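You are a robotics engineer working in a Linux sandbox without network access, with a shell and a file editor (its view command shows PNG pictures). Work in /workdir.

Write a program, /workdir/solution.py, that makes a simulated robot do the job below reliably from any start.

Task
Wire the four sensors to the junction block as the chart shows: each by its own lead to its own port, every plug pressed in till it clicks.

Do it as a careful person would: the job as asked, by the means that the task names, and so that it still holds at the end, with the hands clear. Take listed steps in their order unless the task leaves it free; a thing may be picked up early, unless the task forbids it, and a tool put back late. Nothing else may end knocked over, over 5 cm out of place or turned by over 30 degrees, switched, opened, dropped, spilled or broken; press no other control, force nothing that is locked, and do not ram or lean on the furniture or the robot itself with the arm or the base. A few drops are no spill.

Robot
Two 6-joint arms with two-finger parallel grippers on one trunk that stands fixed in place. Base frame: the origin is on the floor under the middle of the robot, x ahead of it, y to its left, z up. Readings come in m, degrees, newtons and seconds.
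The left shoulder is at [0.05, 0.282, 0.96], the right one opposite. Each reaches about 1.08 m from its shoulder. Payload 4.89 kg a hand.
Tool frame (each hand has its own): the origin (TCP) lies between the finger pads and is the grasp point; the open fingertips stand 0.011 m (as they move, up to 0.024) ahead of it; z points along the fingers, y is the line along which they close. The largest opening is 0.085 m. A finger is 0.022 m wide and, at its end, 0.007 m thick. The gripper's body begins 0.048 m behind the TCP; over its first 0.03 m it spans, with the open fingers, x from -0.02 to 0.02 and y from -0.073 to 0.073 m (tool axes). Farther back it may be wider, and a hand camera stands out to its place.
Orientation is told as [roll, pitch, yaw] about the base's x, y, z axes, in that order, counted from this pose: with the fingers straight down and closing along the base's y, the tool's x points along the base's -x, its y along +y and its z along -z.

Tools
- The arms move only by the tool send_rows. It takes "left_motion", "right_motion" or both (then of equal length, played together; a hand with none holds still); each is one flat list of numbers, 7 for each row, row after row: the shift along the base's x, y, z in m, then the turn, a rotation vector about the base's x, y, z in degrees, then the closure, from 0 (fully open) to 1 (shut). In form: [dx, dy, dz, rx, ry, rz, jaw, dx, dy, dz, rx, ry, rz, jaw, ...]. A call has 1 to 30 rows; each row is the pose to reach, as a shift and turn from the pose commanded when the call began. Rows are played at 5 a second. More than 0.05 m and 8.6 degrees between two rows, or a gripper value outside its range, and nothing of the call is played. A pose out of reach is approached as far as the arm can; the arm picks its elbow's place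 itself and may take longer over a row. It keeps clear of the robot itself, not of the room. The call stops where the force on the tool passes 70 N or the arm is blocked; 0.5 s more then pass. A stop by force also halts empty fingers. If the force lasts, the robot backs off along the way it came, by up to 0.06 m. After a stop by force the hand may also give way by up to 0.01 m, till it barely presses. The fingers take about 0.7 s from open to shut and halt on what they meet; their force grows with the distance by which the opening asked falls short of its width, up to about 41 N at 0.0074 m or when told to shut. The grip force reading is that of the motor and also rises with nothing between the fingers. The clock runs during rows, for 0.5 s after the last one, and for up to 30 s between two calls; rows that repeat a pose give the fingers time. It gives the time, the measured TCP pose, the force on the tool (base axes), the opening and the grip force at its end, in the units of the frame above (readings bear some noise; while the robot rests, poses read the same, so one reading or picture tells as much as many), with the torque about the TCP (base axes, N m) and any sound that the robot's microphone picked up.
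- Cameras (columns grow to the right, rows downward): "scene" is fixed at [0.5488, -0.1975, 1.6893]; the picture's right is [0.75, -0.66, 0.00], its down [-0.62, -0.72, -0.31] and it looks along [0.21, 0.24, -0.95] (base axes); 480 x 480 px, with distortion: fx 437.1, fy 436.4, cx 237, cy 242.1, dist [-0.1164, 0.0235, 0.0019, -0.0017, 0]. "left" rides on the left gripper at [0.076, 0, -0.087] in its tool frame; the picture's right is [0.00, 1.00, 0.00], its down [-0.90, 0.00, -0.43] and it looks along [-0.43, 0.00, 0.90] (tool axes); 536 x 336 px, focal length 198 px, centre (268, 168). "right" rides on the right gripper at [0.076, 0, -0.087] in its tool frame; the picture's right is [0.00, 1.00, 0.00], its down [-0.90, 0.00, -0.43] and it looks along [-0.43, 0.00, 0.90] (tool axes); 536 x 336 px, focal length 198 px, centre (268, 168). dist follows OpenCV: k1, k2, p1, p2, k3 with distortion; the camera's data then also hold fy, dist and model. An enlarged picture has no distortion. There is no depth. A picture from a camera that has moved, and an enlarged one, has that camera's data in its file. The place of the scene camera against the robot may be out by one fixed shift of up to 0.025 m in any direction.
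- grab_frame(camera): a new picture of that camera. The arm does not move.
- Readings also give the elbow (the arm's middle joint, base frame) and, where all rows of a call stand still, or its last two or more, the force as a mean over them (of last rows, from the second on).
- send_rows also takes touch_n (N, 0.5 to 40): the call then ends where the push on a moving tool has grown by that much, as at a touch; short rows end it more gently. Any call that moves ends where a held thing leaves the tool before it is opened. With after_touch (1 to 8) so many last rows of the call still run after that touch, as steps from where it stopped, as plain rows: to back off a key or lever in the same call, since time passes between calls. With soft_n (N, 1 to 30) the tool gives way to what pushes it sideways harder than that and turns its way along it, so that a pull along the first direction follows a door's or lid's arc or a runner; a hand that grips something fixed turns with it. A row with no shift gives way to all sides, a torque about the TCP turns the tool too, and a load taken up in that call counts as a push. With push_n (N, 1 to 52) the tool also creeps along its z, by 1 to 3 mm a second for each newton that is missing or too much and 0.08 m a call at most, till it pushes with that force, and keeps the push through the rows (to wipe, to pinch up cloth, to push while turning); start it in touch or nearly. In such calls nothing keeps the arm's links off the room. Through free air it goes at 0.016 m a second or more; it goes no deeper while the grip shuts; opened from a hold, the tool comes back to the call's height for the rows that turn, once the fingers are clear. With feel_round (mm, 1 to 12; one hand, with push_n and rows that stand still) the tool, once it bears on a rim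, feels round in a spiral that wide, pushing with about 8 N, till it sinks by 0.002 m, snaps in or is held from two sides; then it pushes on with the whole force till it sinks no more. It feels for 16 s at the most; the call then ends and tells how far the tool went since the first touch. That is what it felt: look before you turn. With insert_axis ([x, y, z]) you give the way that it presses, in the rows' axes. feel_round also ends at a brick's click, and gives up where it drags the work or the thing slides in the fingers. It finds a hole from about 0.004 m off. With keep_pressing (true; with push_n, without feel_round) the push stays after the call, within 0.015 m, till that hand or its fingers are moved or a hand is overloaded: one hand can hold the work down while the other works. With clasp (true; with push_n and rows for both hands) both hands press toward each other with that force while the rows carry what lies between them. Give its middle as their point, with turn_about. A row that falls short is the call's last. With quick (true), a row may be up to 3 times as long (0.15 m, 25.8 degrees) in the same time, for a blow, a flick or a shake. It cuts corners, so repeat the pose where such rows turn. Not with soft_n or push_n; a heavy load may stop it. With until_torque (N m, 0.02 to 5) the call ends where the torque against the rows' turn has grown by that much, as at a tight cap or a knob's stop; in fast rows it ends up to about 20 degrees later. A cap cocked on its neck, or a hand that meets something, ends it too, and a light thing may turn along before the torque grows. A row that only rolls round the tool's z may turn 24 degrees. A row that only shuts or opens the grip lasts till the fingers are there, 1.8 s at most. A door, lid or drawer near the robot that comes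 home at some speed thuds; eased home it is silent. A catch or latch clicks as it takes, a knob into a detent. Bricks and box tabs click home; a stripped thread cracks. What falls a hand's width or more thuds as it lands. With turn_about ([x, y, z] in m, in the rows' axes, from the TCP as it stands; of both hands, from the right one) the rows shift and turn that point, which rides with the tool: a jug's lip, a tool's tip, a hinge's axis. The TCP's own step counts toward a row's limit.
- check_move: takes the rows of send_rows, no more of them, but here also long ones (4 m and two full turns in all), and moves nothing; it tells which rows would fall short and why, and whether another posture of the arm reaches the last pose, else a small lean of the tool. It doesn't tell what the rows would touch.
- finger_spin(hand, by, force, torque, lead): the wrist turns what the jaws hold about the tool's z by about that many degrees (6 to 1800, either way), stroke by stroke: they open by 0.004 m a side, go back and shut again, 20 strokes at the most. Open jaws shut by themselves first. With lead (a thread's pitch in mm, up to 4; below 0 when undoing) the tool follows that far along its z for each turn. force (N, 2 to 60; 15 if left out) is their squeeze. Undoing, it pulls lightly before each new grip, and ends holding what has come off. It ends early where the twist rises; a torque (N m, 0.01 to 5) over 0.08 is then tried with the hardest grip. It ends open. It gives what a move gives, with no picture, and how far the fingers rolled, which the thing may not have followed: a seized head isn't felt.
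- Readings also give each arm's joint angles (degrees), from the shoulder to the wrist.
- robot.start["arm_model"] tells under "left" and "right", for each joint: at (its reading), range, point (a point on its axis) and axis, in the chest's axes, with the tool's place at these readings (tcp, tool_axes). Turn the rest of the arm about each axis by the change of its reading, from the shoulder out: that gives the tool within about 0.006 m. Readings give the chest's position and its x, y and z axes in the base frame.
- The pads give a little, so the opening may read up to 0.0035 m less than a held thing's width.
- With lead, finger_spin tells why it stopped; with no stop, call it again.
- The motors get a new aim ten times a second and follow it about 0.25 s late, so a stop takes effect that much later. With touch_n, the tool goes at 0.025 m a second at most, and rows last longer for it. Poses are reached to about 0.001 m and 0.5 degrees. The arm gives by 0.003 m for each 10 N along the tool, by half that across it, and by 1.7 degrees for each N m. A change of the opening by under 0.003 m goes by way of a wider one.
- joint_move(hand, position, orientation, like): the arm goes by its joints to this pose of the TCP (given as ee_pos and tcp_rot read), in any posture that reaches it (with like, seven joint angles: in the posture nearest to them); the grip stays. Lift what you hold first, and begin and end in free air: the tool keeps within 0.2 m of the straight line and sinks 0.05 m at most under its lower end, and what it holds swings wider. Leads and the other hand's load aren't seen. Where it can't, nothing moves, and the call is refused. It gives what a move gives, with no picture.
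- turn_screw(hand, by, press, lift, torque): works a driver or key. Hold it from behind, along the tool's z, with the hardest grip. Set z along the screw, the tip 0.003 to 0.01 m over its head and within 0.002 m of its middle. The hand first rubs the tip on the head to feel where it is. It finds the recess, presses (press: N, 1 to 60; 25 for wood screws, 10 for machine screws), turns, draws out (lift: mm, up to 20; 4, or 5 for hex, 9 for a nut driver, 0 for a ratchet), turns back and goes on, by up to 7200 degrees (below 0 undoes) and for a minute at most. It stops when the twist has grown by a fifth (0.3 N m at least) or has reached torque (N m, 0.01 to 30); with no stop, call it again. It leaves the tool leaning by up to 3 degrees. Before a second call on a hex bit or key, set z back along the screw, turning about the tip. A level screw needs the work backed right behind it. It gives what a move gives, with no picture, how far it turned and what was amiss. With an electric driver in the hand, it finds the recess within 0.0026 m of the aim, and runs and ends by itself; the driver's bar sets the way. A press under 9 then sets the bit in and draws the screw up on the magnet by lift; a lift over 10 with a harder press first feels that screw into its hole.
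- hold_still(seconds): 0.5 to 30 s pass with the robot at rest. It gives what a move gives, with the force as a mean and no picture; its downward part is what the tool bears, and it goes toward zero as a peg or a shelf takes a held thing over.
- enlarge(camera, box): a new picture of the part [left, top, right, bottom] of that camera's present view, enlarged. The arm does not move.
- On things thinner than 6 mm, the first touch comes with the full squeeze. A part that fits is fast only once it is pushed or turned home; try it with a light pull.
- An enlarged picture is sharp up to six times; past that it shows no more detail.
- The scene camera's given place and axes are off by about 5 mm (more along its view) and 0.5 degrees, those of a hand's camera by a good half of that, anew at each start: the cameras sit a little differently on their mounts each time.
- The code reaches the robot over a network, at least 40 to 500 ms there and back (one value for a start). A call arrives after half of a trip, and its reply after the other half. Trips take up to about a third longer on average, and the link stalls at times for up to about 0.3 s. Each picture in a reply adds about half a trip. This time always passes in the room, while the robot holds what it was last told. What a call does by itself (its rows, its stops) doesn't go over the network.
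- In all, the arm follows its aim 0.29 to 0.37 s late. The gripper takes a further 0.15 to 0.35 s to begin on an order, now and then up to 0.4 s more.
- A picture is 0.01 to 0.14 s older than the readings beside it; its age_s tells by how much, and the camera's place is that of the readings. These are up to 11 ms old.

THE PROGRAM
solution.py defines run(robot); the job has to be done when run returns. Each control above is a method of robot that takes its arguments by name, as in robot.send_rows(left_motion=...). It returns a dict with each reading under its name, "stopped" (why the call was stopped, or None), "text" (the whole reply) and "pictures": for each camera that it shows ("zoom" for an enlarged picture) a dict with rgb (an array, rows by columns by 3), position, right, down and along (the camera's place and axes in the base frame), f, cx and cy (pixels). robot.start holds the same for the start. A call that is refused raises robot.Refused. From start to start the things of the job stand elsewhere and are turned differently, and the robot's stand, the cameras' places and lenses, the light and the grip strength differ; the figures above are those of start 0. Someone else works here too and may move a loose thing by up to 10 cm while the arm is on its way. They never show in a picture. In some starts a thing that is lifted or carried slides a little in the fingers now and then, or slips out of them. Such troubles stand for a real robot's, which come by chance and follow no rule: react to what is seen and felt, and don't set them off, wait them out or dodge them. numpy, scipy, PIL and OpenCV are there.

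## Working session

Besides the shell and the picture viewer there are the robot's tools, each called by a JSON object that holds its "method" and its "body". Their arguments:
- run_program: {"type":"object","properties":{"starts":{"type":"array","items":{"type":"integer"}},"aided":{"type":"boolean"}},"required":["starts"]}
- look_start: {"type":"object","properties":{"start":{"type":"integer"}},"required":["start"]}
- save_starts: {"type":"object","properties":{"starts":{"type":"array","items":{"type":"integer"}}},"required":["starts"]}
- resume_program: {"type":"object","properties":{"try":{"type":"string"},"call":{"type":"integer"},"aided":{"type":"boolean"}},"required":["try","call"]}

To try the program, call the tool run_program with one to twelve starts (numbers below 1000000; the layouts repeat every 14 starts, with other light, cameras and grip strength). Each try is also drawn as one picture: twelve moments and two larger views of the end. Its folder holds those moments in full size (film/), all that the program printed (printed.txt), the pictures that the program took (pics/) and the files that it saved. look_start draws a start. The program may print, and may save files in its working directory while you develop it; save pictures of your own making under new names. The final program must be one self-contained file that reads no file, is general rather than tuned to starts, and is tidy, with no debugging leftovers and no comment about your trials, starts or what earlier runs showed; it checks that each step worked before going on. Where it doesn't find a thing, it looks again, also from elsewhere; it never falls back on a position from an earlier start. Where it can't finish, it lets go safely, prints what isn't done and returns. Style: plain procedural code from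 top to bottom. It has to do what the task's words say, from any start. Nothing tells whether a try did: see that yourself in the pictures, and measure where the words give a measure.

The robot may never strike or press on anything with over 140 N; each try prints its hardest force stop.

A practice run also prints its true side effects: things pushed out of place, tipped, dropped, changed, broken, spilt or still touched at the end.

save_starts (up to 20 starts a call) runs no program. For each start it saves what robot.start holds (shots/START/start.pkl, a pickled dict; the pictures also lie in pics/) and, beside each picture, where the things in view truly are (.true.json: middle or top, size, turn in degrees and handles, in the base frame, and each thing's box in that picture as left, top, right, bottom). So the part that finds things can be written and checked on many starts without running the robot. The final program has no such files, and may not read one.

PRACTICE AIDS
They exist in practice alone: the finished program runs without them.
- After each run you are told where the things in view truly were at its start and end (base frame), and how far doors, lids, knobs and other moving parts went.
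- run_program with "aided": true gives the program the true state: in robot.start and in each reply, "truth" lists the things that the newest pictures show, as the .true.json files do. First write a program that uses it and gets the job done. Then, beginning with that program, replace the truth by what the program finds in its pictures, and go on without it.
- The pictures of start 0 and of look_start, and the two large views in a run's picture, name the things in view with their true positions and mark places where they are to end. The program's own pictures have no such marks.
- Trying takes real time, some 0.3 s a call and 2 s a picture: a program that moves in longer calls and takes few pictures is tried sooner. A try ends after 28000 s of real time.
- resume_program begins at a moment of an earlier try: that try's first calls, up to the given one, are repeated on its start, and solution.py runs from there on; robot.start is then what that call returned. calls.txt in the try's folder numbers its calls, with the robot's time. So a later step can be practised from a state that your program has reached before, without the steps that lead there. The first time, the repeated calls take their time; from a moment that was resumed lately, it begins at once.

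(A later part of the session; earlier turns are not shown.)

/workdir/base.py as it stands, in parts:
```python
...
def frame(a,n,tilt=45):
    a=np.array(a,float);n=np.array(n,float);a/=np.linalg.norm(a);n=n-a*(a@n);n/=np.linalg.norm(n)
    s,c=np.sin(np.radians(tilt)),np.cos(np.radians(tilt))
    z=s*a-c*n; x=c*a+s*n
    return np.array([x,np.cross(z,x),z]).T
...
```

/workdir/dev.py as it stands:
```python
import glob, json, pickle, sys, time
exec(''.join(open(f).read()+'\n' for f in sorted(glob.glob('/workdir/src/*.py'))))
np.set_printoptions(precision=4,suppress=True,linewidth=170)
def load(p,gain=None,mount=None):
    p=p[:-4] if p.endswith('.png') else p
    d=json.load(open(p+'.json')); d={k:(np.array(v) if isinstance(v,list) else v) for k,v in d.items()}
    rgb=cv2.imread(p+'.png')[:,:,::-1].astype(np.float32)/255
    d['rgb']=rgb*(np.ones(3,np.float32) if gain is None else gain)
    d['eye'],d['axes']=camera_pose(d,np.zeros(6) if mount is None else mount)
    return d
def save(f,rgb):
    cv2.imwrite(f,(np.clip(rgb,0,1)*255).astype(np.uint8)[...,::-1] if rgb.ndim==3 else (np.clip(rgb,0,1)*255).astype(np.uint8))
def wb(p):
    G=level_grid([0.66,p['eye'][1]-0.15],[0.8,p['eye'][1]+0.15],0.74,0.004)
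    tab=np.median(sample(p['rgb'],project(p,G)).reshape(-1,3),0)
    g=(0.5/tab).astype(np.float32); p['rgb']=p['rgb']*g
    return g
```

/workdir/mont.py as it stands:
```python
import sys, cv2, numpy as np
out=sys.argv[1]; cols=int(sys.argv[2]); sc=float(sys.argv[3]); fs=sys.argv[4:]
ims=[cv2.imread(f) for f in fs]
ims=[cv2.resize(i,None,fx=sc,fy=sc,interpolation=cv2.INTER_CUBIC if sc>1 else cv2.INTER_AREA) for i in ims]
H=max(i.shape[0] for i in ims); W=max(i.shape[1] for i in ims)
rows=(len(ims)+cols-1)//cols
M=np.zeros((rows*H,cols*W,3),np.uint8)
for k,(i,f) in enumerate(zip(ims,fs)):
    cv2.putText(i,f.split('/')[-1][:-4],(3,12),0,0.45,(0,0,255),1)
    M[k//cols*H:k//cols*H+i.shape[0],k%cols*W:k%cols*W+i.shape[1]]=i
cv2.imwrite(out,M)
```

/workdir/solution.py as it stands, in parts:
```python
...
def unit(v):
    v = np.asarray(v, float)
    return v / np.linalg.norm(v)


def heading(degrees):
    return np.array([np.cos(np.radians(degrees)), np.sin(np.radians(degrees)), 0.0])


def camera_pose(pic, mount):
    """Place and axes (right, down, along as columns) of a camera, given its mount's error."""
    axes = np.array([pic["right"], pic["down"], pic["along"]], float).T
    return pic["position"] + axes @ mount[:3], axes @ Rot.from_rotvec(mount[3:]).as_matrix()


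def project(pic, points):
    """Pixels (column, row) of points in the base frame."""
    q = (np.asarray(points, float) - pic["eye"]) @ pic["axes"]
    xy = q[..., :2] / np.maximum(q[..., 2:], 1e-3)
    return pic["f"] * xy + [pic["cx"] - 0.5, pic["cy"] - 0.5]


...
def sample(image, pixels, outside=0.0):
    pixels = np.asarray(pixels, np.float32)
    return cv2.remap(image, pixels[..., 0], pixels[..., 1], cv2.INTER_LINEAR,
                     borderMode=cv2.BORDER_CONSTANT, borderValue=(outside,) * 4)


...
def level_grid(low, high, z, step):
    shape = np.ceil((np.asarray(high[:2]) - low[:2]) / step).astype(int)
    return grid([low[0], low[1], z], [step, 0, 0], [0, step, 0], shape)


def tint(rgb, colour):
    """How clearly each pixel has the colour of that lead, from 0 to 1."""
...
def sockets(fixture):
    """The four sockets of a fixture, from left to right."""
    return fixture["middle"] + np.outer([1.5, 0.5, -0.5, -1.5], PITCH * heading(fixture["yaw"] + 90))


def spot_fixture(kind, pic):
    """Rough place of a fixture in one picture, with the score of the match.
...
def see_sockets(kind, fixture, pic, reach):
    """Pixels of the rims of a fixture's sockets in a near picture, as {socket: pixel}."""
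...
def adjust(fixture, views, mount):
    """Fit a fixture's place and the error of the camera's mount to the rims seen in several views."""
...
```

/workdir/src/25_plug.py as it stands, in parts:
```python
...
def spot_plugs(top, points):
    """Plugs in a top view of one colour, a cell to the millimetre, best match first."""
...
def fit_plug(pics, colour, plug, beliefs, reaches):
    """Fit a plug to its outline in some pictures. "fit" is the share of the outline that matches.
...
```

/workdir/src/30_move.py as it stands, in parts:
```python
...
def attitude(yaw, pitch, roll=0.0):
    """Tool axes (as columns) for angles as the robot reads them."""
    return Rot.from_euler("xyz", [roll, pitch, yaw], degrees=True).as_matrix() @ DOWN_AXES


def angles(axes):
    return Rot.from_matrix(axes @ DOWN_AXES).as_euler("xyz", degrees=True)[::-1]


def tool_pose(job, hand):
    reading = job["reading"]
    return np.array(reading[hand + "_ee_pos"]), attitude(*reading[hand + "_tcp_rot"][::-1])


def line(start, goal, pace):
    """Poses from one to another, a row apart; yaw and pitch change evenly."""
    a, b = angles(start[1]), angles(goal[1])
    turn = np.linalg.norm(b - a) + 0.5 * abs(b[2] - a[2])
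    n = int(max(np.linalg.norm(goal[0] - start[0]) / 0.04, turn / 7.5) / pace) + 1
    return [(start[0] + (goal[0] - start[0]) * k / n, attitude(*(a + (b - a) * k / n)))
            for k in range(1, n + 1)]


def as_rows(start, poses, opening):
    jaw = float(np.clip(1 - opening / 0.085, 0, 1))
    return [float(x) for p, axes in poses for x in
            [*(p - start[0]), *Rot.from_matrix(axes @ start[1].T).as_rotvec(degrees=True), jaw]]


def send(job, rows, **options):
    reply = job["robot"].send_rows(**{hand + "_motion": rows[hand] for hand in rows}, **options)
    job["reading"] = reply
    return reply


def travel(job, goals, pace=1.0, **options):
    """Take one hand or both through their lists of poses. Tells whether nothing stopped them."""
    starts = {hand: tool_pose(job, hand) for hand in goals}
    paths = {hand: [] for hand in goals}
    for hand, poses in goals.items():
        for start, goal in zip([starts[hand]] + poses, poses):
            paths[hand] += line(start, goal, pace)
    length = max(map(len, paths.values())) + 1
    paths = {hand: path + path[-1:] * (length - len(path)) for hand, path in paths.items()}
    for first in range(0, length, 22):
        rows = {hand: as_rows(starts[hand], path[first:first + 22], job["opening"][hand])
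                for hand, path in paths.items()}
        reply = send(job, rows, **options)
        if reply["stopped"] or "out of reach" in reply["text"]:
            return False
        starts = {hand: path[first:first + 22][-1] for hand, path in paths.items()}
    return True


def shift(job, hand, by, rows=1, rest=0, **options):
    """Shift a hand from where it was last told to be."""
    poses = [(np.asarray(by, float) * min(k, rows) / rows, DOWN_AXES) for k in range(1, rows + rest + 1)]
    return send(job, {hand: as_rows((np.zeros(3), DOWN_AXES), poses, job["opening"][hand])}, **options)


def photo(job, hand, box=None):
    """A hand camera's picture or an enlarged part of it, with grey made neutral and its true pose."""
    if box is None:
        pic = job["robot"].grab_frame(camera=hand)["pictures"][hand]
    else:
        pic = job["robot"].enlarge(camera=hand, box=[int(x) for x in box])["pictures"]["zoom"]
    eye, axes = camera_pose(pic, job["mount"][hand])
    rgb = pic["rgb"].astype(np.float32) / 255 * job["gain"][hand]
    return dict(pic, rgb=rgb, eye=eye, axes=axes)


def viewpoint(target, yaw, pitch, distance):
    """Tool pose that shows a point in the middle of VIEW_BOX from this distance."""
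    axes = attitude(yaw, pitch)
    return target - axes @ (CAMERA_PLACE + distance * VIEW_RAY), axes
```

View /workdir/v/m.png

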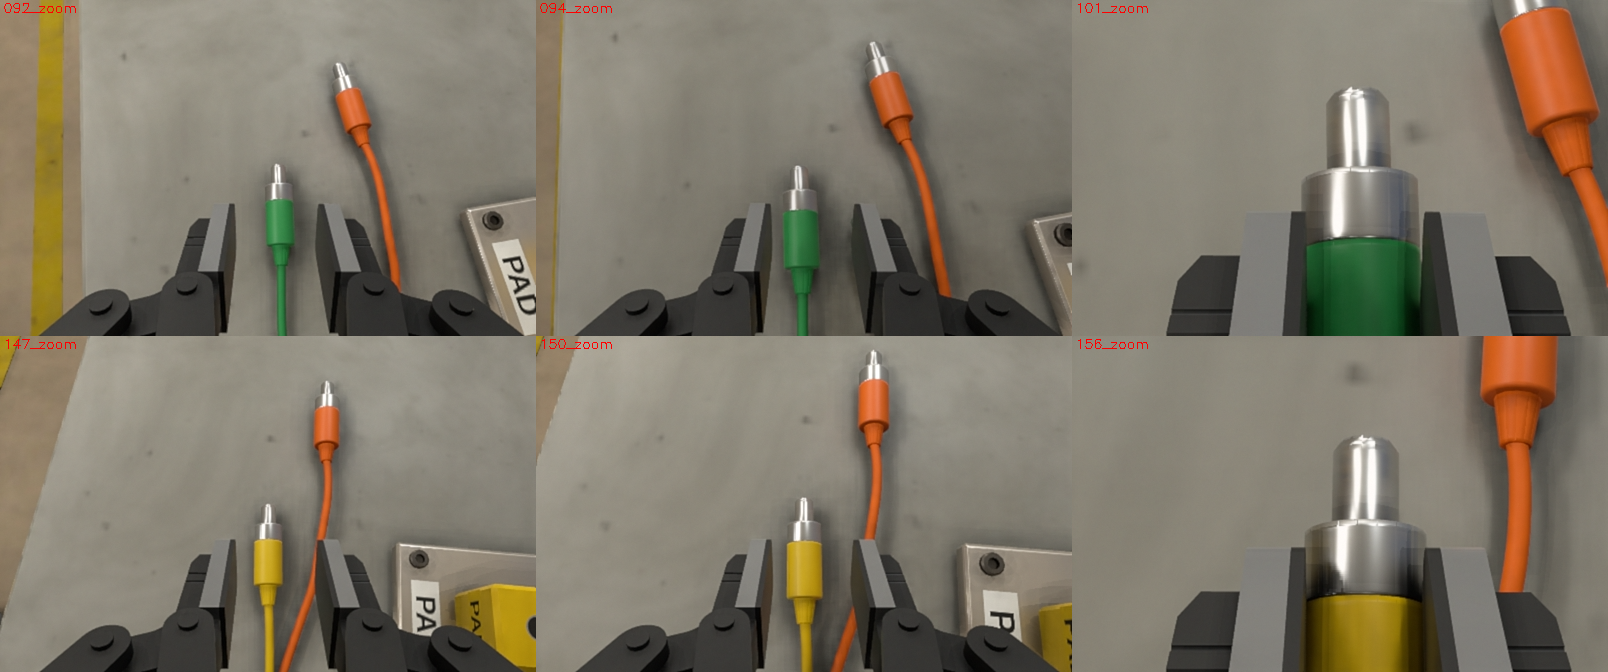

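```bash
cd /workdir && cat > src/00_head.py <<'E'
import cv2
import numpy as np
from scipy import ndimage
from scipy.optimize import least_squares, linear_sum_assignment
from scipy.spatial.transform import Rotation as Rot

HANDS = ("left", "right")
OTHER = {"left": "right", "right": "left"}
SIDE = {"left": 1, "right": -1}
FIXTURE = {"left": "sensors", "right": "block"}
UP = np.array([0.0, 0.0, 1.0])
HUES = {"yellow": (50, 14), "orange": (19, 15), "green": (138, 40), "blue": (222, 30)}

# The parts, in metres.
PITCH = 0.052
LABEL_OFFSET = 0.024
SOCKET_RISE = 0.048
RADIUS, BODY, NOSE, COLLAR = 0.0075, 0.0235, 0.021, 0.009
# Boxes about a fixture's middle: from and to along its back, half width, height over the bench.
SHAPES = {"sensors": [(-0.043, 0.12, 0.118, 0.007), (-0.018, 0.04, 0.096, 0.048), (0.036, 0.12, 0.118, 0.07)],
          "block": [(-0.037, 0.019, 0.104, 0.048), (-0.02, 0.005, 0.121, 0.01), (0.019, 0.06, 0.095, 0.03)]}
SOCKET_HEIGHTS = (0.74, 0.84)
WORK_LOW, WORK_HIGH = np.array([0.5, -0.75]), np.array([1.1, 0.75])

# The hands, in their tool frames.
DOWN_AXES = np.diag([-1.0, 1.0, -1.0])
FINGER_HEEL, FINGER_TOE = np.array([-0.011, 0.0, 0.0235]), np.array([0.011, 0.0, 0.0235])
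CAMERA_PLACE = np.array([0.076, 0.0, -0.087])
VIEW_RAY = np.array([-0.206, 0.0, 0.979])
VIEW_BOX = (134, 36, 402, 204)
WIDE_BOX = (108, 0, 428, 200)
HOVER_BOX = (179, 118, 357, 230)
HOLD_BOX = (201, 164, 335, 248)
E
python3 - <<'E'
import re
s=open('/workdir/src/30_move.py').read()
a=s.index('def line('); b=s.index('def as_rows')
s=s[:a]+'''def row_count(start, goal):
    change = angles(goal[1]) - angles(start[1])
    return max(np.linalg.norm(goal[0] - start[0]) / 0.04, (np.linalg.norm(change) + 0.5 * abs(change[2])) / 7.5)


def line(start, goal, rows):
    """Poses from one to another; yaw and pitch change evenly."""
    a, b = angles(start[1]), angles(goal[1])
    return [(start[0] + (goal[0] - start[0]) * k / rows, attitude(*(a + (b - a) * k / rows)))
            for k in range(1, rows + 1)]


'''+s[b:]
a=s.index('def travel('); b=s.index('def shift(')
s=s[:a]+'''def travel(job, *stages, pace=1.0, **options):
    """Take one hand or both through stages, each {hand: pose}. Tells whether nothing stopped them."""
    starts = {hand: tool_pose(job, hand) for stage in stages for hand in stage}
    paths = {hand: [start] for hand, start in starts.items()}
    for stage in stages + ({},):
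        rows = int(max([row_count(paths[hand][-1], goal) for hand, goal in stage.items()], default=0) / pace) + 1
        for hand, path in paths.items():
            path += line(path[-1], stage.get(hand, path[-1]), rows)
    for first in range(1, max(map(len, paths.values())), 24):
        reply = send(job, {hand: as_rows(path[first - 1], path[first:first + 24], job["opening"][hand])
                           for hand, path in paths.items()}, **options)
        if reply["stopped"] or "out of reach" in reply["text"]:
            log("  travel:", reply["stopped"], brief(reply))
            return False
    return True


'''+s[b:]
s=s.replace('''def photo(job''','''def set_jaws(job, hand, opening):
    job["opening"][hand] = opening
    return shift(job, hand, [0, 0, 0], rest=1)


def photo(job''')
open('/workdir/src/30_move.py','w').write(s)
E
cat > src/05_log.py <<'E'
#DEBUG<
np.set_printoptions(precision=4, suppress=True, linewidth=200)
LOG = open("log.txt", "w")


def log(*a):
    print(*[round(x, 4) if isinstance(x, float) else x for x in a], file=LOG, flush=True)


def brief(r):
    return [l[:110] for l in r["text"].split("\n") if not l.startswith(("t:", "left_", "right_", "chest"))]


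def state(job, hand):
    r = job["reading"]
    return "t%.0f p%s r%s F%s gap%s %s %s" % (r["t"], r[hand + "_ee_pos"], r[hand + "_tcp_rot"], r.get(hand + "_mean force", r[hand + "_wrist_force"]), r[hand + "_finger_gap"], r["stopped"] or "", brief(r) or "")


def note_truth(job, reply):
    if "truth" in reply:
        job["truth"] = reply["truth"]


def true_miss(job, colour, plug):
    mid = plug["neck"] - 0.006 * plug["axis"]
    ts = [np.array(t["centre"]) for t in job.get("truth", []) if t["name"] == colour + " plug"]
    return "" if not ts else "miss%s" % np.round(1000 * (mid - min(ts, key=lambda t: np.linalg.norm(t - mid))), 1)
#DEBUG>
E
cat > src/40_survey.py <<'E'
# ---------------------------------------------------------------- first look at the bench

def home(job, hand, out=0.22):
    return np.array([0.66, job["centre"] + SIDE[hand] * out, 1.12]), attitude(0, -15)


def balance(job, hand):
    """Set a camera's colour gains so that the bench top is a neutral grey."""
    job["gain"][hand] = np.ones(3, np.float32)
    pic = photo(job, hand, WIDE_BOX)
    pixels = pic["rgb"][130:250].reshape(-1, 3)
    bright = pixels[pixels.min(1) > np.percentile(pixels.min(1), 50)]
    job["gain"][hand] = (0.52 / np.median(bright, 0)).astype(np.float32)
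    return dict(pic, rgb=pic["rgb"] * job["gain"][hand])


def measure_fixture(job, hand, fixture):
    """Look at a fixture from several sides: gives its exact place and calibrates the hand's camera."""
    pics = []
    for yaw, pitch, distance in ((0, -20, 0.2), (40, -22, 0.22), (0, -45, 0.2), (-40, -22, 0.22)):
        travel(job, {hand: viewpoint(fixture["middle"], yaw, pitch, distance)})
        pics.append(photo(job, hand, VIEW_BOX))
    mount = np.zeros(6)
    for reach in (0.016, 0.004, 0.002):
        views = []
        for pic in pics:
            eye, axes = camera_pose(pic, mount)
            views.append((pic, see_sockets(FIXTURE[hand], fixture, dict(pic, eye=eye, axes=axes), reach)))
        if sum(len(found) for _, found in views) < 10:
            return None
        fixture, mount, pixel_error = adjust(fixture, views, mount)
    log(FIXTURE[hand], pixel_error, fixture, mount)
    if pixel_error > 0.6:
        return None
    job["mount"][hand] = mount
    return fixture


def survey(job):
    """Find the sensors with the left camera and the block with the right one."""
    for hand in HANDS:
        for out in (0.22, 0.06, 0.38, -0.08):
            travel(job, {hand: home(job, hand, out), OTHER[hand]: home(job, OTHER[hand], 0.46)})
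            score, fixture = spot_fixture(FIXTURE[hand], balance(job, hand))
            job["fixture"][hand] = measure_fixture(job, hand, fixture) if score > 0.6 else None
            if job["fixture"][hand]:
                break
        else:
            return False
        travel(job, {hand: home(job, hand, 0.46)})
    middle = np.mean([fixture["middle"] for fixture in job["fixture"].values()], 0)
    job["centre"], job["back"], job["bench"] = middle[1], middle[0], middle[2] - SOCKET_RISE
    return True


def new_job(robot):
    return {"robot": robot, "reading": robot.start, "opening": dict.fromkeys(HANDS, 0.085), "centre": 0.0,
            "mount": {hand: np.zeros(6) for hand in HANDS}, "gain": {}, "fixture": {}, "hold": {}, "seated": set()}
E
cat > src/50_leads.py <<'E'
# ---------------------------------------------------------------- leads on the bench

def socket_of(job, colour, hand):
    return sockets(job["fixture"][hand])[job["chart"][colour][hand]]


def fixture_frame(fixture):
    return np.array([heading(fixture["yaw"]), heading(fixture["yaw"] + 90), UP])


def fixture_distance(job, points):
    """Distance of points from the fixtures and the plugs in them; below zero inside."""
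    distances = []
    for hand, fixture in job["fixture"].items():
        local = (points - [*fixture["middle"][:2], job["bench"]]) @ fixture_frame(fixture).T
        boxes = [([near, -half, -1], [far, half, top]) for near, far, half, top in SHAPES[FIXTURE[hand]]]
        for colour in job["chart"]:
            if (colour, hand) in job["seated"]:
                y = (1.5 - job["chart"][colour][hand]) * PITCH
                boxes.append(([-RADIUS, y - RADIUS, -1], [RADIUS, y + RADIUS, SOCKET_RISE + 0.045]))
        for low, high in boxes:
            beyond = np.maximum(low - local, local - high)
            distances.append(np.linalg.norm(np.maximum(beyond, 0), axis=-1) + np.minimum(beyond.max(-1), 0))
    return np.min(distances, 0)


def top_view(job, pic, colour, points):
    """How much each of these points looks like that lead. The yellow sensors are left out."""
    shade = tint(pic["rgb"], colour)
    if colour == "yellow":
        fixture = job["fixture"]["left"]
        box = np.array([[x, y, z] for x in (-0.02, 0.02) for y in (-0.098, 0.098) for z in (-0.04, 0.002)])
        corners = project(pic, fixture["middle"] + box @ fixture_frame(fixture))
        cv2.fillConvexPoly(shade, cv2.convexHull(np.clip(corners, -9999, 9999).astype(np.int32)), 0)
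    return sample(shade, project(pic, points))


def loose_plugs(job, colour, top, points):
    """The plugs in a top view that are neither in a hand nor in a socket."""
    taken = [socket_of(job, colour, hand) for hand in HANDS if (colour, hand) in job["seated"]]
    taken += [tool_pose(job, hand)[0] for hand, hold in job["hold"].items() if hold["colour"] == colour]
    return [plug for plug in spot_plugs(top, points)
            if all(np.linalg.norm((plug["neck"] - place)[:2]) > 0.035 for place in taken)]


def look_over(job, hands, out=0.22):
    """Top views of the bench for each colour, and the loose plugs in them, from the free hands' cameras."""
    travel(job, {hand: home(job, hand, out) for hand in hands})
    points = level_grid([0.46, job["centre"] - 0.66], [job["back"] + 0.1, job["centre"] + 0.66],
                        job["bench"] + 0.005, 0.001)
    tops = {colour: np.zeros(points.shape[:2], np.float32) for colour in HUES}
    for hand in hands:
        pic = photo(job, hand, WIDE_BOX)
        share = (SIDE[hand] * (points[..., 1] - job["centre"]) > -0.004) | (len(hands) == 1)
        for colour in HUES:
            tops[colour] = np.maximum(tops[colour], top_view(job, pic, colour, points) * share)
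    plugs = {colour: loose_plugs(job, colour, tops[colour], points) for colour in HUES}
    return {"points": points, "tops": tops, "plugs": plugs}


def cell(points, place):
    return tuple(np.clip(np.round((place - points[0, 0])[:2] / 0.001).astype(int), 0, np.array(points.shape[:2]) - 1))


def wholeness(job, view, colour):
    """How well a lead shows from plug to plug, 0 to 1. One that lies under another shows a gap."""
    shade = view["tops"][colour]
    for other in HUES:
        if all((other, hand) in job["seated"] for hand in HANDS):
            shade = np.maximum(shade, cv2.dilate(view["tops"][other], np.ones((3, 3), np.uint8)))
    ends = [cell(view["points"], plug["neck"] - plug["axis"] * BODY / 2) for plug in view["plugs"][colour][:2]]
    for level in np.arange(0.9, 0, -0.1):
        labels = ndimage.label(shade > level, np.ones((3, 3)))[0]
        if len(ends) == 2 and labels[ends[0]] == labels[ends[1]] != 0:
            return float(level)
    return 0.0


def clutter(job, view, colour):
    """Points of the other leads' cables, and of their plugs, that lie on the bench."""
    others = [other for other in HUES if other != colour and (other, "right") not in job["seated"]]
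    cables = np.any([view["tops"][other] > 0.5 for other in others] + [view["tops"][colour] > 1], 0)
    plugs = [np.zeros((0, 3))]
    for plug in (plug for other in others for plug in view["plugs"][other][:2]):
        for s in np.arange(-BODY, NOSE, 0.002):
            across = np.cross(UP, plug["axis"]) * (RADIUS if s < COLLAR else RADIUS / 2)
            plugs.append(plug["neck"] + s * plug["axis"] + np.outer([-1, 0, 1], across))
    return view["points"][cables], np.concatenate(plugs)
E
cat > src/60_grasp.py <<'E'
# ---------------------------------------------------------------- taking a plug

def gripper_points(opening):
    """Points on the outside of a gripper, in its tool frame."""
    half = opening / 2
    profile = [(0.011, half + 0.0075, 0.0235), (0.011, half + 0.0135, 0.018), (0.011, half + 0.0135, 0.002),
               (0.011, half + 0.0135, -0.014), (0.018, half + 0.031, -0.022), (0.018, 0.06, -0.05),
               (0.018, 0.067, -0.075), (0.011, half, 0.0235)]
    points = [(i * x, j * y, z) for x, y, z in profile for i in (-1, 0, 1) for j in (-1, 1)]
    points += [(x, y, z) for x, z in ((0.081, -0.082), (0.098, -0.108), (-0.057, -0.08)) for y in (-0.025, 0, 0.025)]
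    return np.array(points)


def grasp_pose(plug, tilt, depth):
    """Tool pose with the fingers' heels this far under the plug's axis, leaning over its cable."""
    axis = plug["axis"]
    up = unit(UP - axis * axis[2])
    sin, cos = np.sin(np.radians(tilt)), np.cos(np.radians(tilt))
    x, z = cos * axis + sin * up, sin * axis - cos * up
    axes = np.array([x, np.cross(z, x), z]).T
    return plug["neck"] - (0.0005 + 0.02 * cos) * axis - depth * up - axes @ FINGER_HEEL, axes


def lane(plug, points, behind, ahead):
    """How near to a plug's axis some points come alongside this stretch of it."""
    along = unit(plug["axis"] * [1, 1, 0])
    s, t = ((points - plug["neck"]) @ np.array([along, np.cross(UP, along)]).T).T
    return float(np.min(np.abs(t[(s > behind) & (s < ahead)]), initial=0.05))


def plan_grasp(job, plug, cables, plugs):
    """The best way to take a plug. "firm" is one to plug in with; the other only serves to move it."""
    options = []
    for firm, tilt, depth in ((True, 30, 0.007), (True, 42, 0.007), (False, 0, 0.0022)):
        pose = grasp_pose(plug, tilt, depth)
        room = lane(plug, plugs, -0.026, 0.003) - 0.003
        if firm:
            room = min(room, lane(plug, cables, -0.022, -0.009))
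        for opening in (0.03, 0.026, 0.023, 0.02):
            spare = min(room - opening / 2 - 0.0075,
                        fixture_distance(job, pose[0] + gripper_points(opening) @ pose[1].T).min() - 0.001)
            worth = min(spare, opening / 2 - RADIUS, 0.004) + 0.01 * (spare > 0) + 0.005 * (firm and spare > -0.001)
            options.append({"pose": pose, "opening": opening, "firm": firm, "spare": spare,
                            "worth": worth - 0.001 * (tilt > 30)})
    return max(options, key=lambda option: option["worth"])


def on_bench(job, firmness):
    def beliefs(neck, axis):
        return [firmness * (neck[2] - job["bench"] - RADIUS) / 0.003, firmness * axis[2] / 0.08]
    return beliefs


def look_closely(job, hand, colour, guess):
    """Look down on the place where a plug should lie. Gives the plug, the picture and what lies about."""
    if not travel(job, {hand: viewpoint(guess["neck"], 0, -16, 0.24)}):
        return None
    pic = photo(job, hand, VIEW_BOX)
    points = level_grid(guess["neck"] - 0.16, guess["neck"] + 0.16, job["bench"] + 0.005, 0.001)
    tops = {other: top_view(job, pic, other, points) for other in HUES}
    view = {"points": points, "tops": tops,
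            "plugs": {other: loose_plugs(job, other, tops[other], points) for other in HUES}}
    for plug in view["plugs"][colour]:
        plug = fit_plug([pic], colour, plug, on_bench(job, 1), (0.004, 0.002, 0.0015))
        log("  near", plug["neck"], plug["axis"], plug["fit"], true_miss(job, colour, plug))
        if plug["fit"] > 0.55:
            return plug, pic, clutter(job, view, colour)
    return None


def raised(pose, height):
    return pose[0] + height * UP, pose[1]


def see_hold(job, hand):
    """Measure how the plug sits in the fingers. Forgets the hold if the plug is gone."""
    hold = job["hold"].pop(hand)
    if not 0.011 < job["reading"][hand + "_finger_gap"] < 0.018:
        log("  gap", hand, job["reading"][hand + "_finger_gap"])
        return False
    place, axes = tool_pose(job, hand)

    def beliefs(neck, axis):
        neck, axis = (neck - place) @ axes, axis @ axes
        return [*(neck - hold["neck"]) / [0.01, 0.002, 0.01], *(axis - hold["axis"]) / [0.3, 0.1, 0.3]]

    pic = photo(job, hand, HOLD_BOX)
    plug = fit_plug([pic], hold["colour"], {"neck": place + axes @ hold["neck"], "axis": axes @ hold["axis"]},
                    beliefs, (0.009, 0.004, 0.002, 0.001))
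    job["hold"][hand] = dict(hold, neck=(plug["neck"] - place) @ axes, axis=plug["axis"] @ axes, fit=plug["fit"])
    h = job["hold"][hand]
    log("  hold", hand, h["neck"] * 1000, "tilt %.1f yaw %.1f" % (np.degrees(np.arctan2(h["axis"][2], h["axis"][0])), np.degrees(h["axis"][1])), h["fit"], plug["girth"], true_miss(job, hold["colour"], plug))
    return True


def grasp(job, hand, colour, guess):
    """Take the plug that lies about there. Tells "held", "cramped", "missed" or "unseen"."""
    seen = look_closely(job, hand, colour, guess)
    if seen is None:
        return "unseen"
    plug, first, about = seen
    plan = plan_grasp(job, plug, *about)
    log("  plan", plan["firm"], plan["opening"], plan["spare"], angles(plan["pose"][1]))
    if plan["spare"] < -0.002:
        return "cramped"
    job["opening"][hand] = plan["opening"]
    if not travel(job, {hand: raised(plan["pose"], 0.09)}, {hand: raised(plan["pose"], 0.035)}):
        return "cramped"
    second = photo(job, hand, HOVER_BOX)
    plug = fit_plug([first, second], colour, plug, on_bench(job, 0.3), (0.005, 0.002, 0.001))
    log("  both", plug["neck"], plug["axis"], plug["fit"], true_miss(job, colour, plug))
    if plug["fit"] < 0.65:
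        return "missed"
    plan = plan_grasp(job, plug, *about)
    job["opening"][hand] = plan["opening"]
    travel(job, {hand: raised(plan["pose"], 0.02)})
    log("  over", tool_pose(job, hand)[0] - raised(plan["pose"], 0.02)[0])
    if not travel(job, {hand: plan["pose"]}, pace=0.06, touch_n=3):
        shift(job, hand, 0.0008 * UP)
    log("  down", tool_pose(job, hand)[0] - plan["pose"][0], state(job, hand))
    if tool_pose(job, hand)[0][2] - plan["pose"][0][2] > 0.006:
        return "missed"
    set_jaws(job, hand, 0.0)
    place, axes = tool_pose(job, hand)
    job["hold"][hand] = {"colour": colour, "firm": plan["firm"], "neck": (plug["neck"] - place) @ axes,
                         "axis": plug["axis"] @ axes}
    log("  told", job["hold"][hand]["neck"] * 1000, state(job, hand))
    shift(job, hand, 0.02 * UP - 0.005 * plug["axis"], rows=2, rest=1)
    return "held" if see_hold(job, hand) else "missed"
E
cat > src/70_insert.py <<'E'
# ---------------------------------------------------------------- plugging in

def upright_pose(job, hand, neck):
    """Tool pose that has the held plug pointing straight down with its neck at this place."""
    hold = job["hold"][hand]
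    axes = attitude(job["fixture"][hand]["yaw"], -60)
    turn = np.cross(axes @ hold["axis"], -UP)
    angle = np.arctan2(np.linalg.norm(turn), -(axes @ hold["axis"])[2])
    axes = Rot.from_rotvec(turn * angle / max(np.linalg.norm(turn), 1e-9)).as_matrix() @ axes
    return neck - axes @ hold["neck"], axes


def held_neck(job, hand):
    place, axes = tool_pose(job, hand)
    return place + axes @ job["hold"][hand]["neck"]


def carry(job, colour):
    """Lift the lead by its held plugs and bring them, pointing down, before their sockets."""
    necks = {hand: socket_of(job, colour, hand) + [-0.09, 0, 0.08] for hand in HANDS}
    if len(job["hold"]) == 2:
        necks["right"][1] = necks["left"][1] - np.clip(necks["left"][1] - necks["right"][1], 0.28, 0.35)
    goals = {hand: upright_pose(job, hand, necks[hand]) for hand in job["hold"]}
    lifted = {}
    for hand, goal in goals.items():
        place, axes = tool_pose(job, hand)
        inward = unit(tool_pose(job, OTHER[hand])[0] - place) * [1, 1, 0] * (len(goals) == 2)
        lifted[hand] = (np.array([*(place + 0.025 * inward)[:2], job["bench"] + 0.15]),
                        line((place, axes), goal, 6)[0][1])
    return travel(job, lifted, goals, pace=0.8)


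def plug_in(job, hand, colour):
    socket = socket_of(job, colour, hand)
    travel(job, {hand: upright_pose(job, hand, socket + [-0.05, 0, 0.055])},
           {hand: upright_pose(job, hand, socket + (NOSE + 0.016) * UP)}, pace=0.7)
    if not see_hold(job, hand):
        return False
    for height in (0.008, 0.004):
        travel(job, {hand: upright_pose(job, hand, socket + (NOSE + height) * UP)})
    log("  aim", held_neck(job, hand) - socket, state(job, hand))
    shift(job, hand, -0.016 * UP, rows=12, touch_n=4)
    log("  touch", held_neck(job, hand) - socket, state(job, hand))
    reply = shift(job, hand, [0, 0, 0], rest=4, push_n=25, feel_round=4, insert_axis=[0, 0, -1])
    log("  feel", held_neck(job, hand) - socket, state(job, hand))
    if "snap" not in reply["text"]:
        reply = shift(job, hand, [0, 0, 0], rest=8, push_n=40, insert_axis=[0, 0, -1])
        log("  push", held_neck(job, hand) - socket, state(job, hand))
    see_hold(job, hand)
    log("  end", held_neck(job, hand) - socket)
    job["seated"].add((colour, hand))
    job["hold"].pop(hand)
    set_jaws(job, hand, 0.028)
    place, axes = tool_pose(job, hand)
    back = place - 0.07 * heading(job["fixture"][hand]["yaw"]) + 0.015 * UP
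    travel(job, {hand: (back, axes)}, {hand: (back + [-0.06, SIDE[hand] * 0.03, 0.06], axes)}, pace=0.7)
    travel(job, {hand: home(job, hand, 0.36 if hand == "left" else 0.22)})
    return True
E
cat > src/90_run.py <<'E'
# ---------------------------------------------------------------- the job

def run(robot):
    job = new_job(robot)
    survey(job)
    job["chart"] = {"yellow": {"left": 0, "right": 2}, "blue": {"left": 1, "right": 0},
                    "orange": {"left": 2, "right": 3}, "green": {"left": 3, "right": 1}}
    import pickle
    pickle.dump({k: v for k, v in job.items() if k not in ("robot", "reading")}, open("job.pkl", "wb"))
    todo = list(HUES)
    while todo:
        view = look_over(job, HANDS)
        ranks = {}
        for colour in todo:
            about = clutter(job, view, colour)
            plans = [plan_grasp(job, plug, *about) for plug in view["plugs"][colour][:2]]
            whole = wholeness(job, view, colour)
            ranks[colour] = min(whole, 0.6) + 10 * min([plan["worth"] for plan in plans], default=0)
            log(colour, whole, [(round(p["score"], 2), p["neck"][:2]) for p in view["plugs"][colour]], [(p["firm"], round(p["spare"], 4)) for p in plans])
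        colour = max(todo, key=ranks.get)
        todo.remove(colour)
        log("=====", colour)
        ends = sorted(view["plugs"][colour][:2], key=lambda plug: -plug["neck"][1])
        for hand, plug in zip(HANDS, ends):
            result = grasp(job, hand, colour, plug)
            log(" ", hand, result)
            if result != "held":
                return
        carry(job, colour)
        for hand in HANDS:
            if not plug_in(job, hand, colour):
                return
E
python3 - <<'E'
s=open('/workdir/src/30_move.py').read()
a=s.index('    if box is None:'); b=s.index('    eye, axes = camera_pose(pic, job')
s=s[:a]+'''    reply = job["robot"].enlarge(camera=hand, box=list(box)) if box else job["robot"].grab_frame(camera=hand)
    note_truth(job, reply)
    pic = reply["pictures"]["zoom" if box else hand]
'''+s[b:]
open('/workdir/src/30_move.py','w').write(s)
E
cat > mk.sh <<'E'
#!/bin/bash
cd /workdir; for f in src/*.py; do cat $f; echo; echo; done > solution.py; python3 -m py_compile solution.py
E
chmod +x mk.sh; ./mk.sh; sed -i 's#^exec(#import os; os.chdir("/tmp")\nexec(#; s#^np.set_printoptions#os.chdir("/workdir")\nnp.set_printoptions#' dev.py; head -6 dev.py
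```

```text
import glob, json, pickle, sys, time
import os; os.chdir("/tmp")
exec(''.join(open(f).read()+'\n' for f in sorted(glob.glob('/workdir/src/*.py'))))
os.chdir("/workdir")
np.set_printoptions(precision=4,suppress=True,linewidth=170)
def load(p,gain=None,mount=None):
```

{"method": "run_program", "body": {"starts": [2], "aided": true}}

```text
start 2: the program ran to its end; ended at 494 s after 199 calls; force stops 2, the hardest at 70 N; side effects: none; picture: runs/010_start2/film.png
truly, at the start (base frame, m): yellow lead middle [0.777, -0.045, 0.743]; yellow plug middle [0.775, 0.215, 0.747], turned 55.0 degrees; yellow plug middle [0.778, -0.305, 0.747], turned 51.0 degrees; blue lead middle [0.671, -0.096, 0.743]; blue plug middle [0.66, 0.163, 0.747], turned 57.0 degrees; blue plug middle [0.681, -0.356, 0.747], turned 38.0 degrees; orange lead middle [0.811, 0.046, 0.743]; orange plug middle [0.812, 0.306, 0.747], turned 43.0 degrees; orange plug middle [0.81, -0.214, 0.747], turned 50.0 degrees; green lead middle [0.741, 0.015, 0.743]; green plug middle [0.74, 0.275, 0.747], turned 49.0 degrees; green plug middle [0.743, -0.245, 0.747], turned 47.0 degrees
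truly, at the end (base frame, m): yellow lead middle [0.949, -0.066, 0.769]; yellow plug middle [0.89, 0.168, 0.796], turned -171.0 degrees; yellow plug middle [0.899, -0.233, 0.797], turned -62.0 degrees; blue lead middle [1.007, -0.051, 0.776]; blue plug middle [0.89, 0.093, 0.801], turned -57.0 degrees; blue plug middle [0.891, -0.116, 0.797], turned -116.0 degrees; orange lead middle [0.749, -0.047, 0.793]; orange plug middle [0.885, 0.058, 0.803], turned 6.0 degrees; orange plug middle [0.665, -0.23, 0.748], turned -164.0 degrees; green lead middle [0.853, -0.03, 0.758]; green plug middle [0.731, 0.115, 0.748], turned -39.0 degrees; green plug middle [0.891, -0.167, 0.795], turned 93.0 degrees
```

```bash
cd /workdir && cut -c1-330 runs/010_start2/log.txt | head -75
```

```text
sensors 0.1279 {'middle': array([0.8849, 0.0842, 0.789 ]), 'yaw': np.float64(-0.3259637176185569)} [ 0.0037  0.0002 -0.0026  0.0024 -0.0041 -0.0015]
block 0.101 {'middle': array([ 0.8859, -0.1869,  0.7896]), 'yaw': np.float64(-0.06678749712448954)} [-0.0014 -0.0013 -0.0006 -0.0029  0.0006  0.0012]
yellow 0.9 [(0.99, array([0.7774, 0.219 ])), (0.99, array([ 0.7814, -0.3121])), (0.76, array([ 0.7867, -0.2797])), (0.74, array([0.7709, 0.1889])), (0.56, array([0.7824, 0.1566]))] [(True, 0.0101), (True, np.float64(0.0115))]
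orange 0.9 [(0.99, array([0.8143, 0.3109])), (0.98, array([ 0.8135, -0.2197])), (0.78, array([ 0.8186, -0.1876])), (0.76, array([0.8078, 0.2809]))] [(True, 0.0245), (False, np.float64(-0.0007))]
green 0.3 [(0.89, array([0.7426, 0.2803])), (0.87, array([ 0.7454, -0.2516]))] [(True, 0.0245), (True, 0.0081)]
blue 0.9 [(1.0, array([ 0.6832, -0.3642])), (0.98, array([0.662 , 0.1683]))] [(True, 0.0245), (True, 0.0245)]
===== yellow
  near [0.7756 0.2203 0.7474] [-0.0236  0.9997  0.0051] 1.0 miss[ 0.8 -0.7  0.4]
  plan True 0.03 0.0101 [-88.6483  30.292    0.    ]
  both [0.7749 0.2209 0.7497] [-0.0101  0.9961  0.0872] 1.0 miss[-0.  -0.1  2.2]
  over [ 0.     -0.0008 -0.0004]
  down [ 0.0004 -0.0004 -0.    ] t62 p[0.7756, 0.1989, 0.7667] r[0.0, 34.8, -89.5] F[0.1, -0.2, 0.0] gap0.0301  ["left joints allow a turn about the tool's z of: [100.0, -240.0]"]
  told [ 8.3591 -0.6285 26.5223] t64 p[0.7756, 0.1988, 0.7666] r[0.5, 35.1, -89.3] F[0.11, 0.37, -0.01] gap0.015  ["left joints allow a turn about the tool's z of: [100.0, -240.0]"]
  hold left [ 4.4247 -0.4956 30.9391] tilt 35.4 yaw -0.1 0.9062 0.008 miss[-0.8 -0.6 -3.7]
  left held
  near [ 0.7823 -0.3164  0.748 ] [-0.0235 -0.9992  0.0336] 1.0 miss[ 1.5 -1.4 -0.2]
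  plan True 0.03 0.01 [88.6512 31.9257  0.    ]
  both [ 0.7825 -0.3163  0.7485] [ 0.0083 -0.999   0.0446] 1.0 miss[ 1.4 -1.3  0.2]
  over [ 0.0007 -0.0005 -0.0009]
  down [-0.0003  0.0007  0.0002] t78 p[0.782, -0.2948, 0.7666] r[-0.2, 32.7, 90.3] F[0.4, 0.0, 0.5] gap0.0299  ["right joints allow a turn about the tool's z of: [250.0, -90.0]"]
  told [ 8.3364 -0.2667 26.8898] t80 p[0.782, -0.2948, 0.7666] r[-0.2, 32.7, 90.3] F[-0.05, -0.01, -0.05] gap0.015  ["right joints allow a turn about the tool's z of: [250.0, -90.0]"]
  hold right [ 5.1816 -1.3159 30.9091] tilt 35.2 yaw -1.3 0.7812 0.0086 miss[ 0.9 -0.8 -3.8]
  right held
  hold left [ 1.8687  1.9274 35.5175] tilt 38.4 yaw 1.2 0.6875 0.0066 miss[8.1 1.8 0.6]
  aim [-0.0002 -0.0003  0.0247] t92 p[0.8586, 0.1607, 0.8374] r[-2.1, -51.4, 1.3] F[0.3, -0.3, -0.4] gap0.015  ["left joints allow a turn about the tool's z of: [180.0, -160.0]"]
  touch [-0.     -0.0004  0.0199] t94 p[0.8586, 0.1606, 0.8324] r[-2.1, -51.7, 1.3] F[0.6, 0.1, 1.2] gap0.015 stopped in row 8 (left hand): the force on the tool changed by as much as was asked; the commanded pose now lies on the row's line, as far along as the tool got ["left joints allow a turn about the tool's z of: [180.0, -
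  feel [-0.0002 -0.0002  0.0191] t111 p[0.8582, 0.161, 0.8313] r[-2.0, -52.3, 0.6] F[-0.19, 0.31, 7.61] gap0.015  ["left joints allow a turn about the tool's z of: [180.0, -160.0]", 'the left tool went since the first touch: [-0.0003, 0.0005, -0.0007]']
  push [-0.0007  0.0002 -0.0007] t114 p[0.8574, 0.1609, 0.8112] r[-1.5, -53.1, 1.1] F[-2.34, 1.04, 24.97] gap0.015  ["left joints allow a turn about the tool's z of: [180.0, -160.0]"]
  hold left [ 0.2352  0.6971 39.3951] tilt 23.0 yaw 4.1 0.4375 0.0086 miss[ 14.2  -0.2 -21.8]
  end [ 0.0034 -0.001  -0.0017]
  hold right [-0.8221  0.4924 36.5018] tilt 34.1 yaw -2.0 0.6562 0.0072 miss[11.8  0.7  0.1]
  aim [ 0.0002 -0.0005  0.0253] t126 p[0.8554, -0.2144, 0.8347] r[3.2, -55.8, -2.8] F[-0.4, 0.3, -0.5] gap0.015  ["right joints allow a turn about the tool's z of: [170.0, -180.0]"]
  touch [ 0.0003 -0.0006  0.0202] t128 p[0.8555, -0.2145, 0.8296] r[3.2, -55.8, -2.8] F[0.8, 0.5, 0.9] gap0.015 stopped in row 8 (right hand): the force on the tool changed by as much as was asked; the commanded pose now lies on the row's line, as far along as the tool got ["right joints allow a turn about the tool's z of: [170.
  feel [ 0.0002 -0.0005  0.0202] t146 p[0.8552, -0.214, 0.8292] r[3.4, -56.4, -3.8] F[-0.04, -0.19, 7.66] gap0.015  ["right joints allow a turn about the tool's z of: [170.0, -180.0]", 'the right tool went since the first touch: [0.0, 0.0004, -0.0002]']
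  push [ 0.0013 -0.0001  0.0023] t148 p[0.8557, -0.214, 0.8105] r[3.5, -58.0, -3.1] F[-2.03, -0.52, 24.75] gap0.015  ["right joints allow a turn about the tool's z of: [170.0, -180.0]"]
  hold right [-7.2761 -0.9424 36.3584] tilt 30.5 yaw 3.3 0.125 0.0074 miss[ 14.6  -1.1 -11.6]
  end [ 0.0045 -0.0017  0.0078]
orange 0.9 [(0.99, array([0.8142, 0.3112])), (0.98, array([ 0.8136, -0.2203])), (0.77, array([ 0.8186, -0.1884])), (0.76, array([0.8073, 0.2804]))] [(True, 0.0245), (False, np.float64(-0.0007))]
green 0.3 [(0.88, array([0.7424, 0.2805])), (0.87, array([ 0.7454, -0.2518]))] [(True, 0.0245), (True, 0.0245)]
blue 0.9 [(0.99, array([ 0.6831, -0.3645])), (0.98, array([0.6619, 0.1683]))] [(True, 0.0245), (True, 0.0245)]
===== blue
  near [0.6625 0.1692 0.7426] [-0.0535  0.9983  0.0208] 1.0 miss[ 2.8  0.2 -4.5]
  plan True 0.03 0.0245 [-86.9313  31.1945   0.    ]
  both [0.6596 0.1694 0.7498] [-0.0358  0.9891  0.1426] 0.9531 miss[-0.2  0.4  2. ]
  over [0.0007 0.0001 0.001 ]
  down [-0.0009  0.001   0.0004] t180 p[0.6595, 0.1479, 0.766] r[-0.1, 38.3, -87.8] F[0.1, 0.1, 0.0] gap0.0301  ["left joints allow a turn about the tool's z of: [110.0, -230.0]"]
  told [ 6.8166  0.9392 25.9978] t182 p[0.6595, 0.1479, 0.766] r[-0.1, 38.3, -87.8] F[-0.08, 0.21, -0.23] gap0.015  ["left joints allow a turn about the tool's z of: [110.0, -230.0]"]
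  hold left [ 2.3025 -0.74   31.1958] tilt 40.1 yaw 0.9 0.8438 0.0082 miss[-0.5 -0.3 -4.1]
  left held
  near [ 0.6862 -0.3674  0.7441] [ 0.0096 -0.9986  0.0525] 1.0 miss[ 4.1 -1.4 -4.3]
  plan True 0.03 0.0245 [90.5507 33.0073  0.    ]
  both [ 0.684  -0.3675  0.7492] [ 0.0422 -0.9924  0.1157] 0.9688 miss[ 1.8 -1.5  0.5]
  over [ 0.0006  0.0009 -0.0001]
  down [-0.0015 -0.0002 -0.0001] t196 p[0.6816, -0.3456, 0.7655] r[-0.1, 36.9, 92.5] F[-0.4, 0.3, 0.1] gap0.0301  ["right joints allow a turn about the tool's z of: [250.0, -90.0]"]
  told [ 7.7808 -1.1845 26.5537] t197 p[0.6817, -0.3455, 0.7659] r[-0.6, 36.6, 92.3] F[0.06, 0.46, 0.79] gap0.015  ["right joints allow a turn about the tool's z of: [250.0, -90.0]"]
  hold right [ 4.172  -0.8268 30.3723] tilt 38.6 yaw -0.6 0.7812 0.0086 miss[ 0.6 -1.7 -3.1]
  right held
  hold left [ 1.1302 -0.3594 33.1023] tilt 42.0 yaw -0.0 1.0 0.0046 miss[ 6.7 -0.8  0.2]
  aim [ 0.0002 -0.0002  0.025 ] t208 p[0.8615, 0.1103, 0.837] r[0.1, -47.9, -0.1] F[0.0, -0.2, -0.1] gap0.015  ["left joints allow a turn about the tool's z of: [180.0, -160.0]"]
  touch [ 0.0004 -0.0001  0.0198] t211 p[0.8617, 0.1104, 0.8318] r[0.1, -47.9, -0.1] F[0.8, -0.1, 0.7] gap0.015 stopped in row 8 (left hand): the force on the tool changed by as much as was asked; the commanded pose now lies on the row's line, as far along as the tool got ["left joints allow a turn about the tool's z of: [180.0,
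  feel [0.0006 0.0017 0.0197] t228 p[0.8616, 0.1111, 0.8315] r[0.1, -48.6, 2.5] F[-0.01, -0.21, 7.67] gap0.015  ["left joints allow a turn about the tool's z of: [180.0, -160.0]", 'the left tool went since the first touch: [0.0004, 0.0005, -0.0004]']
  push [0.0032 0.0018 0.0034] t231 p[0.8637, 0.1116, 0.8146] r[0.0, -49.9, 1.7] F[-0.25, 1.77, 25.76] gap0.015  ["left joints allow a turn about the tool's z of: [180.0, -160.0]"]
  hold left [-6.9904 -0.3511 34.5543] tilt 44.2 yaw -5.9 0.1562 0.0071 miss[ 11.2   0.8 -11.4]
  end [0.0096 0.002  0.0087]
  hold right [-0.4244 -1.2145 32.7901] tilt 41.3 yaw -0.4 0.9375 0.0048 miss[ 7.2 -1.3  1.2]
  aim [0.0009 0.0003 0.025 ] t243 p[0.862, -0.1074, 0.8359] r[0.3, -48.7, -0.3] F[-0.5, 1.1, 0.2] gap0.015  ["right joints allow a turn about the tool's z of: [160.0, -180.0]"]
  touch [0.0009 0.0002 0.0201] t245 p[0.8619, -0.1075, 0.831] r[0.3, -48.8, -0.3] F[0.4, 0.6, 0.3] gap0.015 stopped in row 8 (right hand): the force on the tool changed by as much as was asked; the commanded pose now lies on the row's line, as far along as the tool got ["right joints allow a turn about the tool's z of: [160.0, -
  feel [0.0006 0.0008 0.0195] t263 p[0.8614, -0.1077, 0.8301] r[1.1, -49.4, 0.5] F[0.08, -0.03, 7.62] gap0.015  ["right joints allow a turn about the tool's z of: [160.0, -180.0]", 'the right tool went since the first touch: [-0.0002, 0.0, -0.0007]']
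  push [0.0032 0.0001 0.0017] t265 p[0.8634, -0.108, 0.8115] r[0.5, -51.1, 0.3] F[4.11, 2.38, 24.83] gap0.015  ["right joints allow a turn about the tool's z of: [160.0, -180.0]"]
  hold right [-9.4076 -3.4507 24.4918] tilt 1.5 yaw -8.2 0.3438 0.0075 miss[ 5.  -2.2 -0.9]
  end [ 0.0024 -0.0022  0.0138]
orange 0.9 [(0.99, array([0.8142, 0.3115])), (0.99, array([ 0.8135, -0.2199])), (0.77, array([ 0.8186, -0.1874])), (0.74, array([0.8073, 0.2806]))] [(True, 0.0245), (False, np.float64(-0.0007))]
green 0.4 [(0.87, array([0.7423, 0.2805])), (0.86, array([ 0.7454, -0.2513]))] [(True, 0.0245), (True, 0.0245)]
===== orange
  near [0.8116 0.3116 0.7479] [-0.0059  0.9999 -0.0152] 1.0 miss[-0.4 -0.3  1. ]
```

View /workdir/runs/010_start2/film.png

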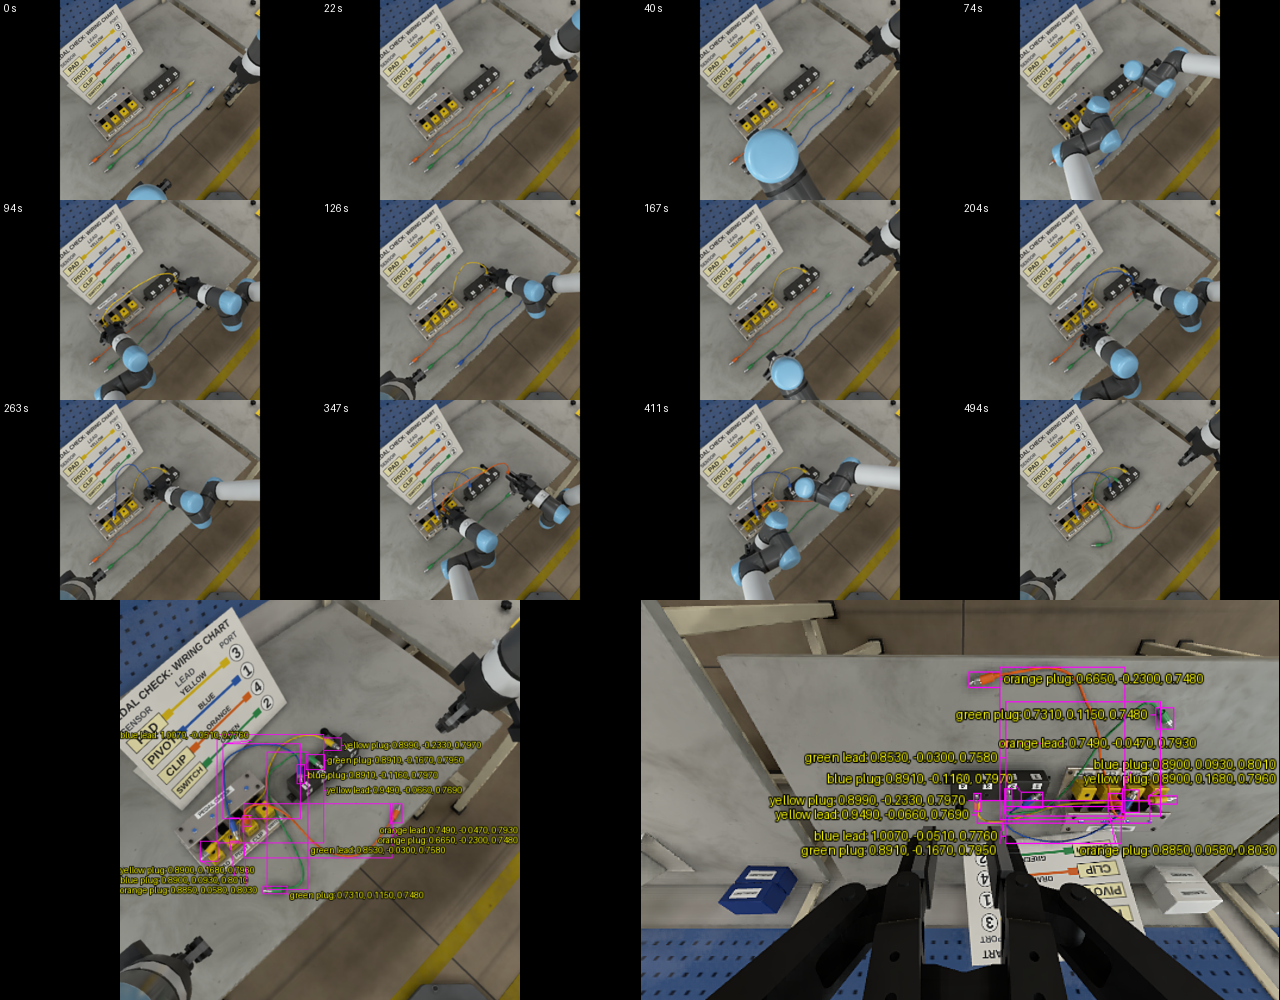

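```bash
cd /workdir && cat > t5.py <<'E'
exec(open('dev.py').read())
def pics_of(run,f=None):
    job=pickle.load(open(run+'/job.pkl','rb')); out=[]
    for p in sorted(glob.glob(run+'/pics/*zoom.json')):
        d=json.load(open(p))
        if f is None or abs(d['f']-f)<10: out.append(p[:-5])
    return job,out
if __name__=='__main__':
    job,ps=pics_of('runs/010_start2',790)
    print([p[-8:-5] for p in ps])
    os.system('python3 mont.py v/m.png 3 0.9 '+' '.join(p+'.png' for p in [ps[i] for i in (0,2,4,6,8,10)]))
E
python3 t5.py
```

```text
['043', '054', '058', '066', '072', '080', '098', '108', '112', '119', '125', '132', '148', '158', '163', '170', '175', '182', '198', '208', '211', '218', '223', '230']
```

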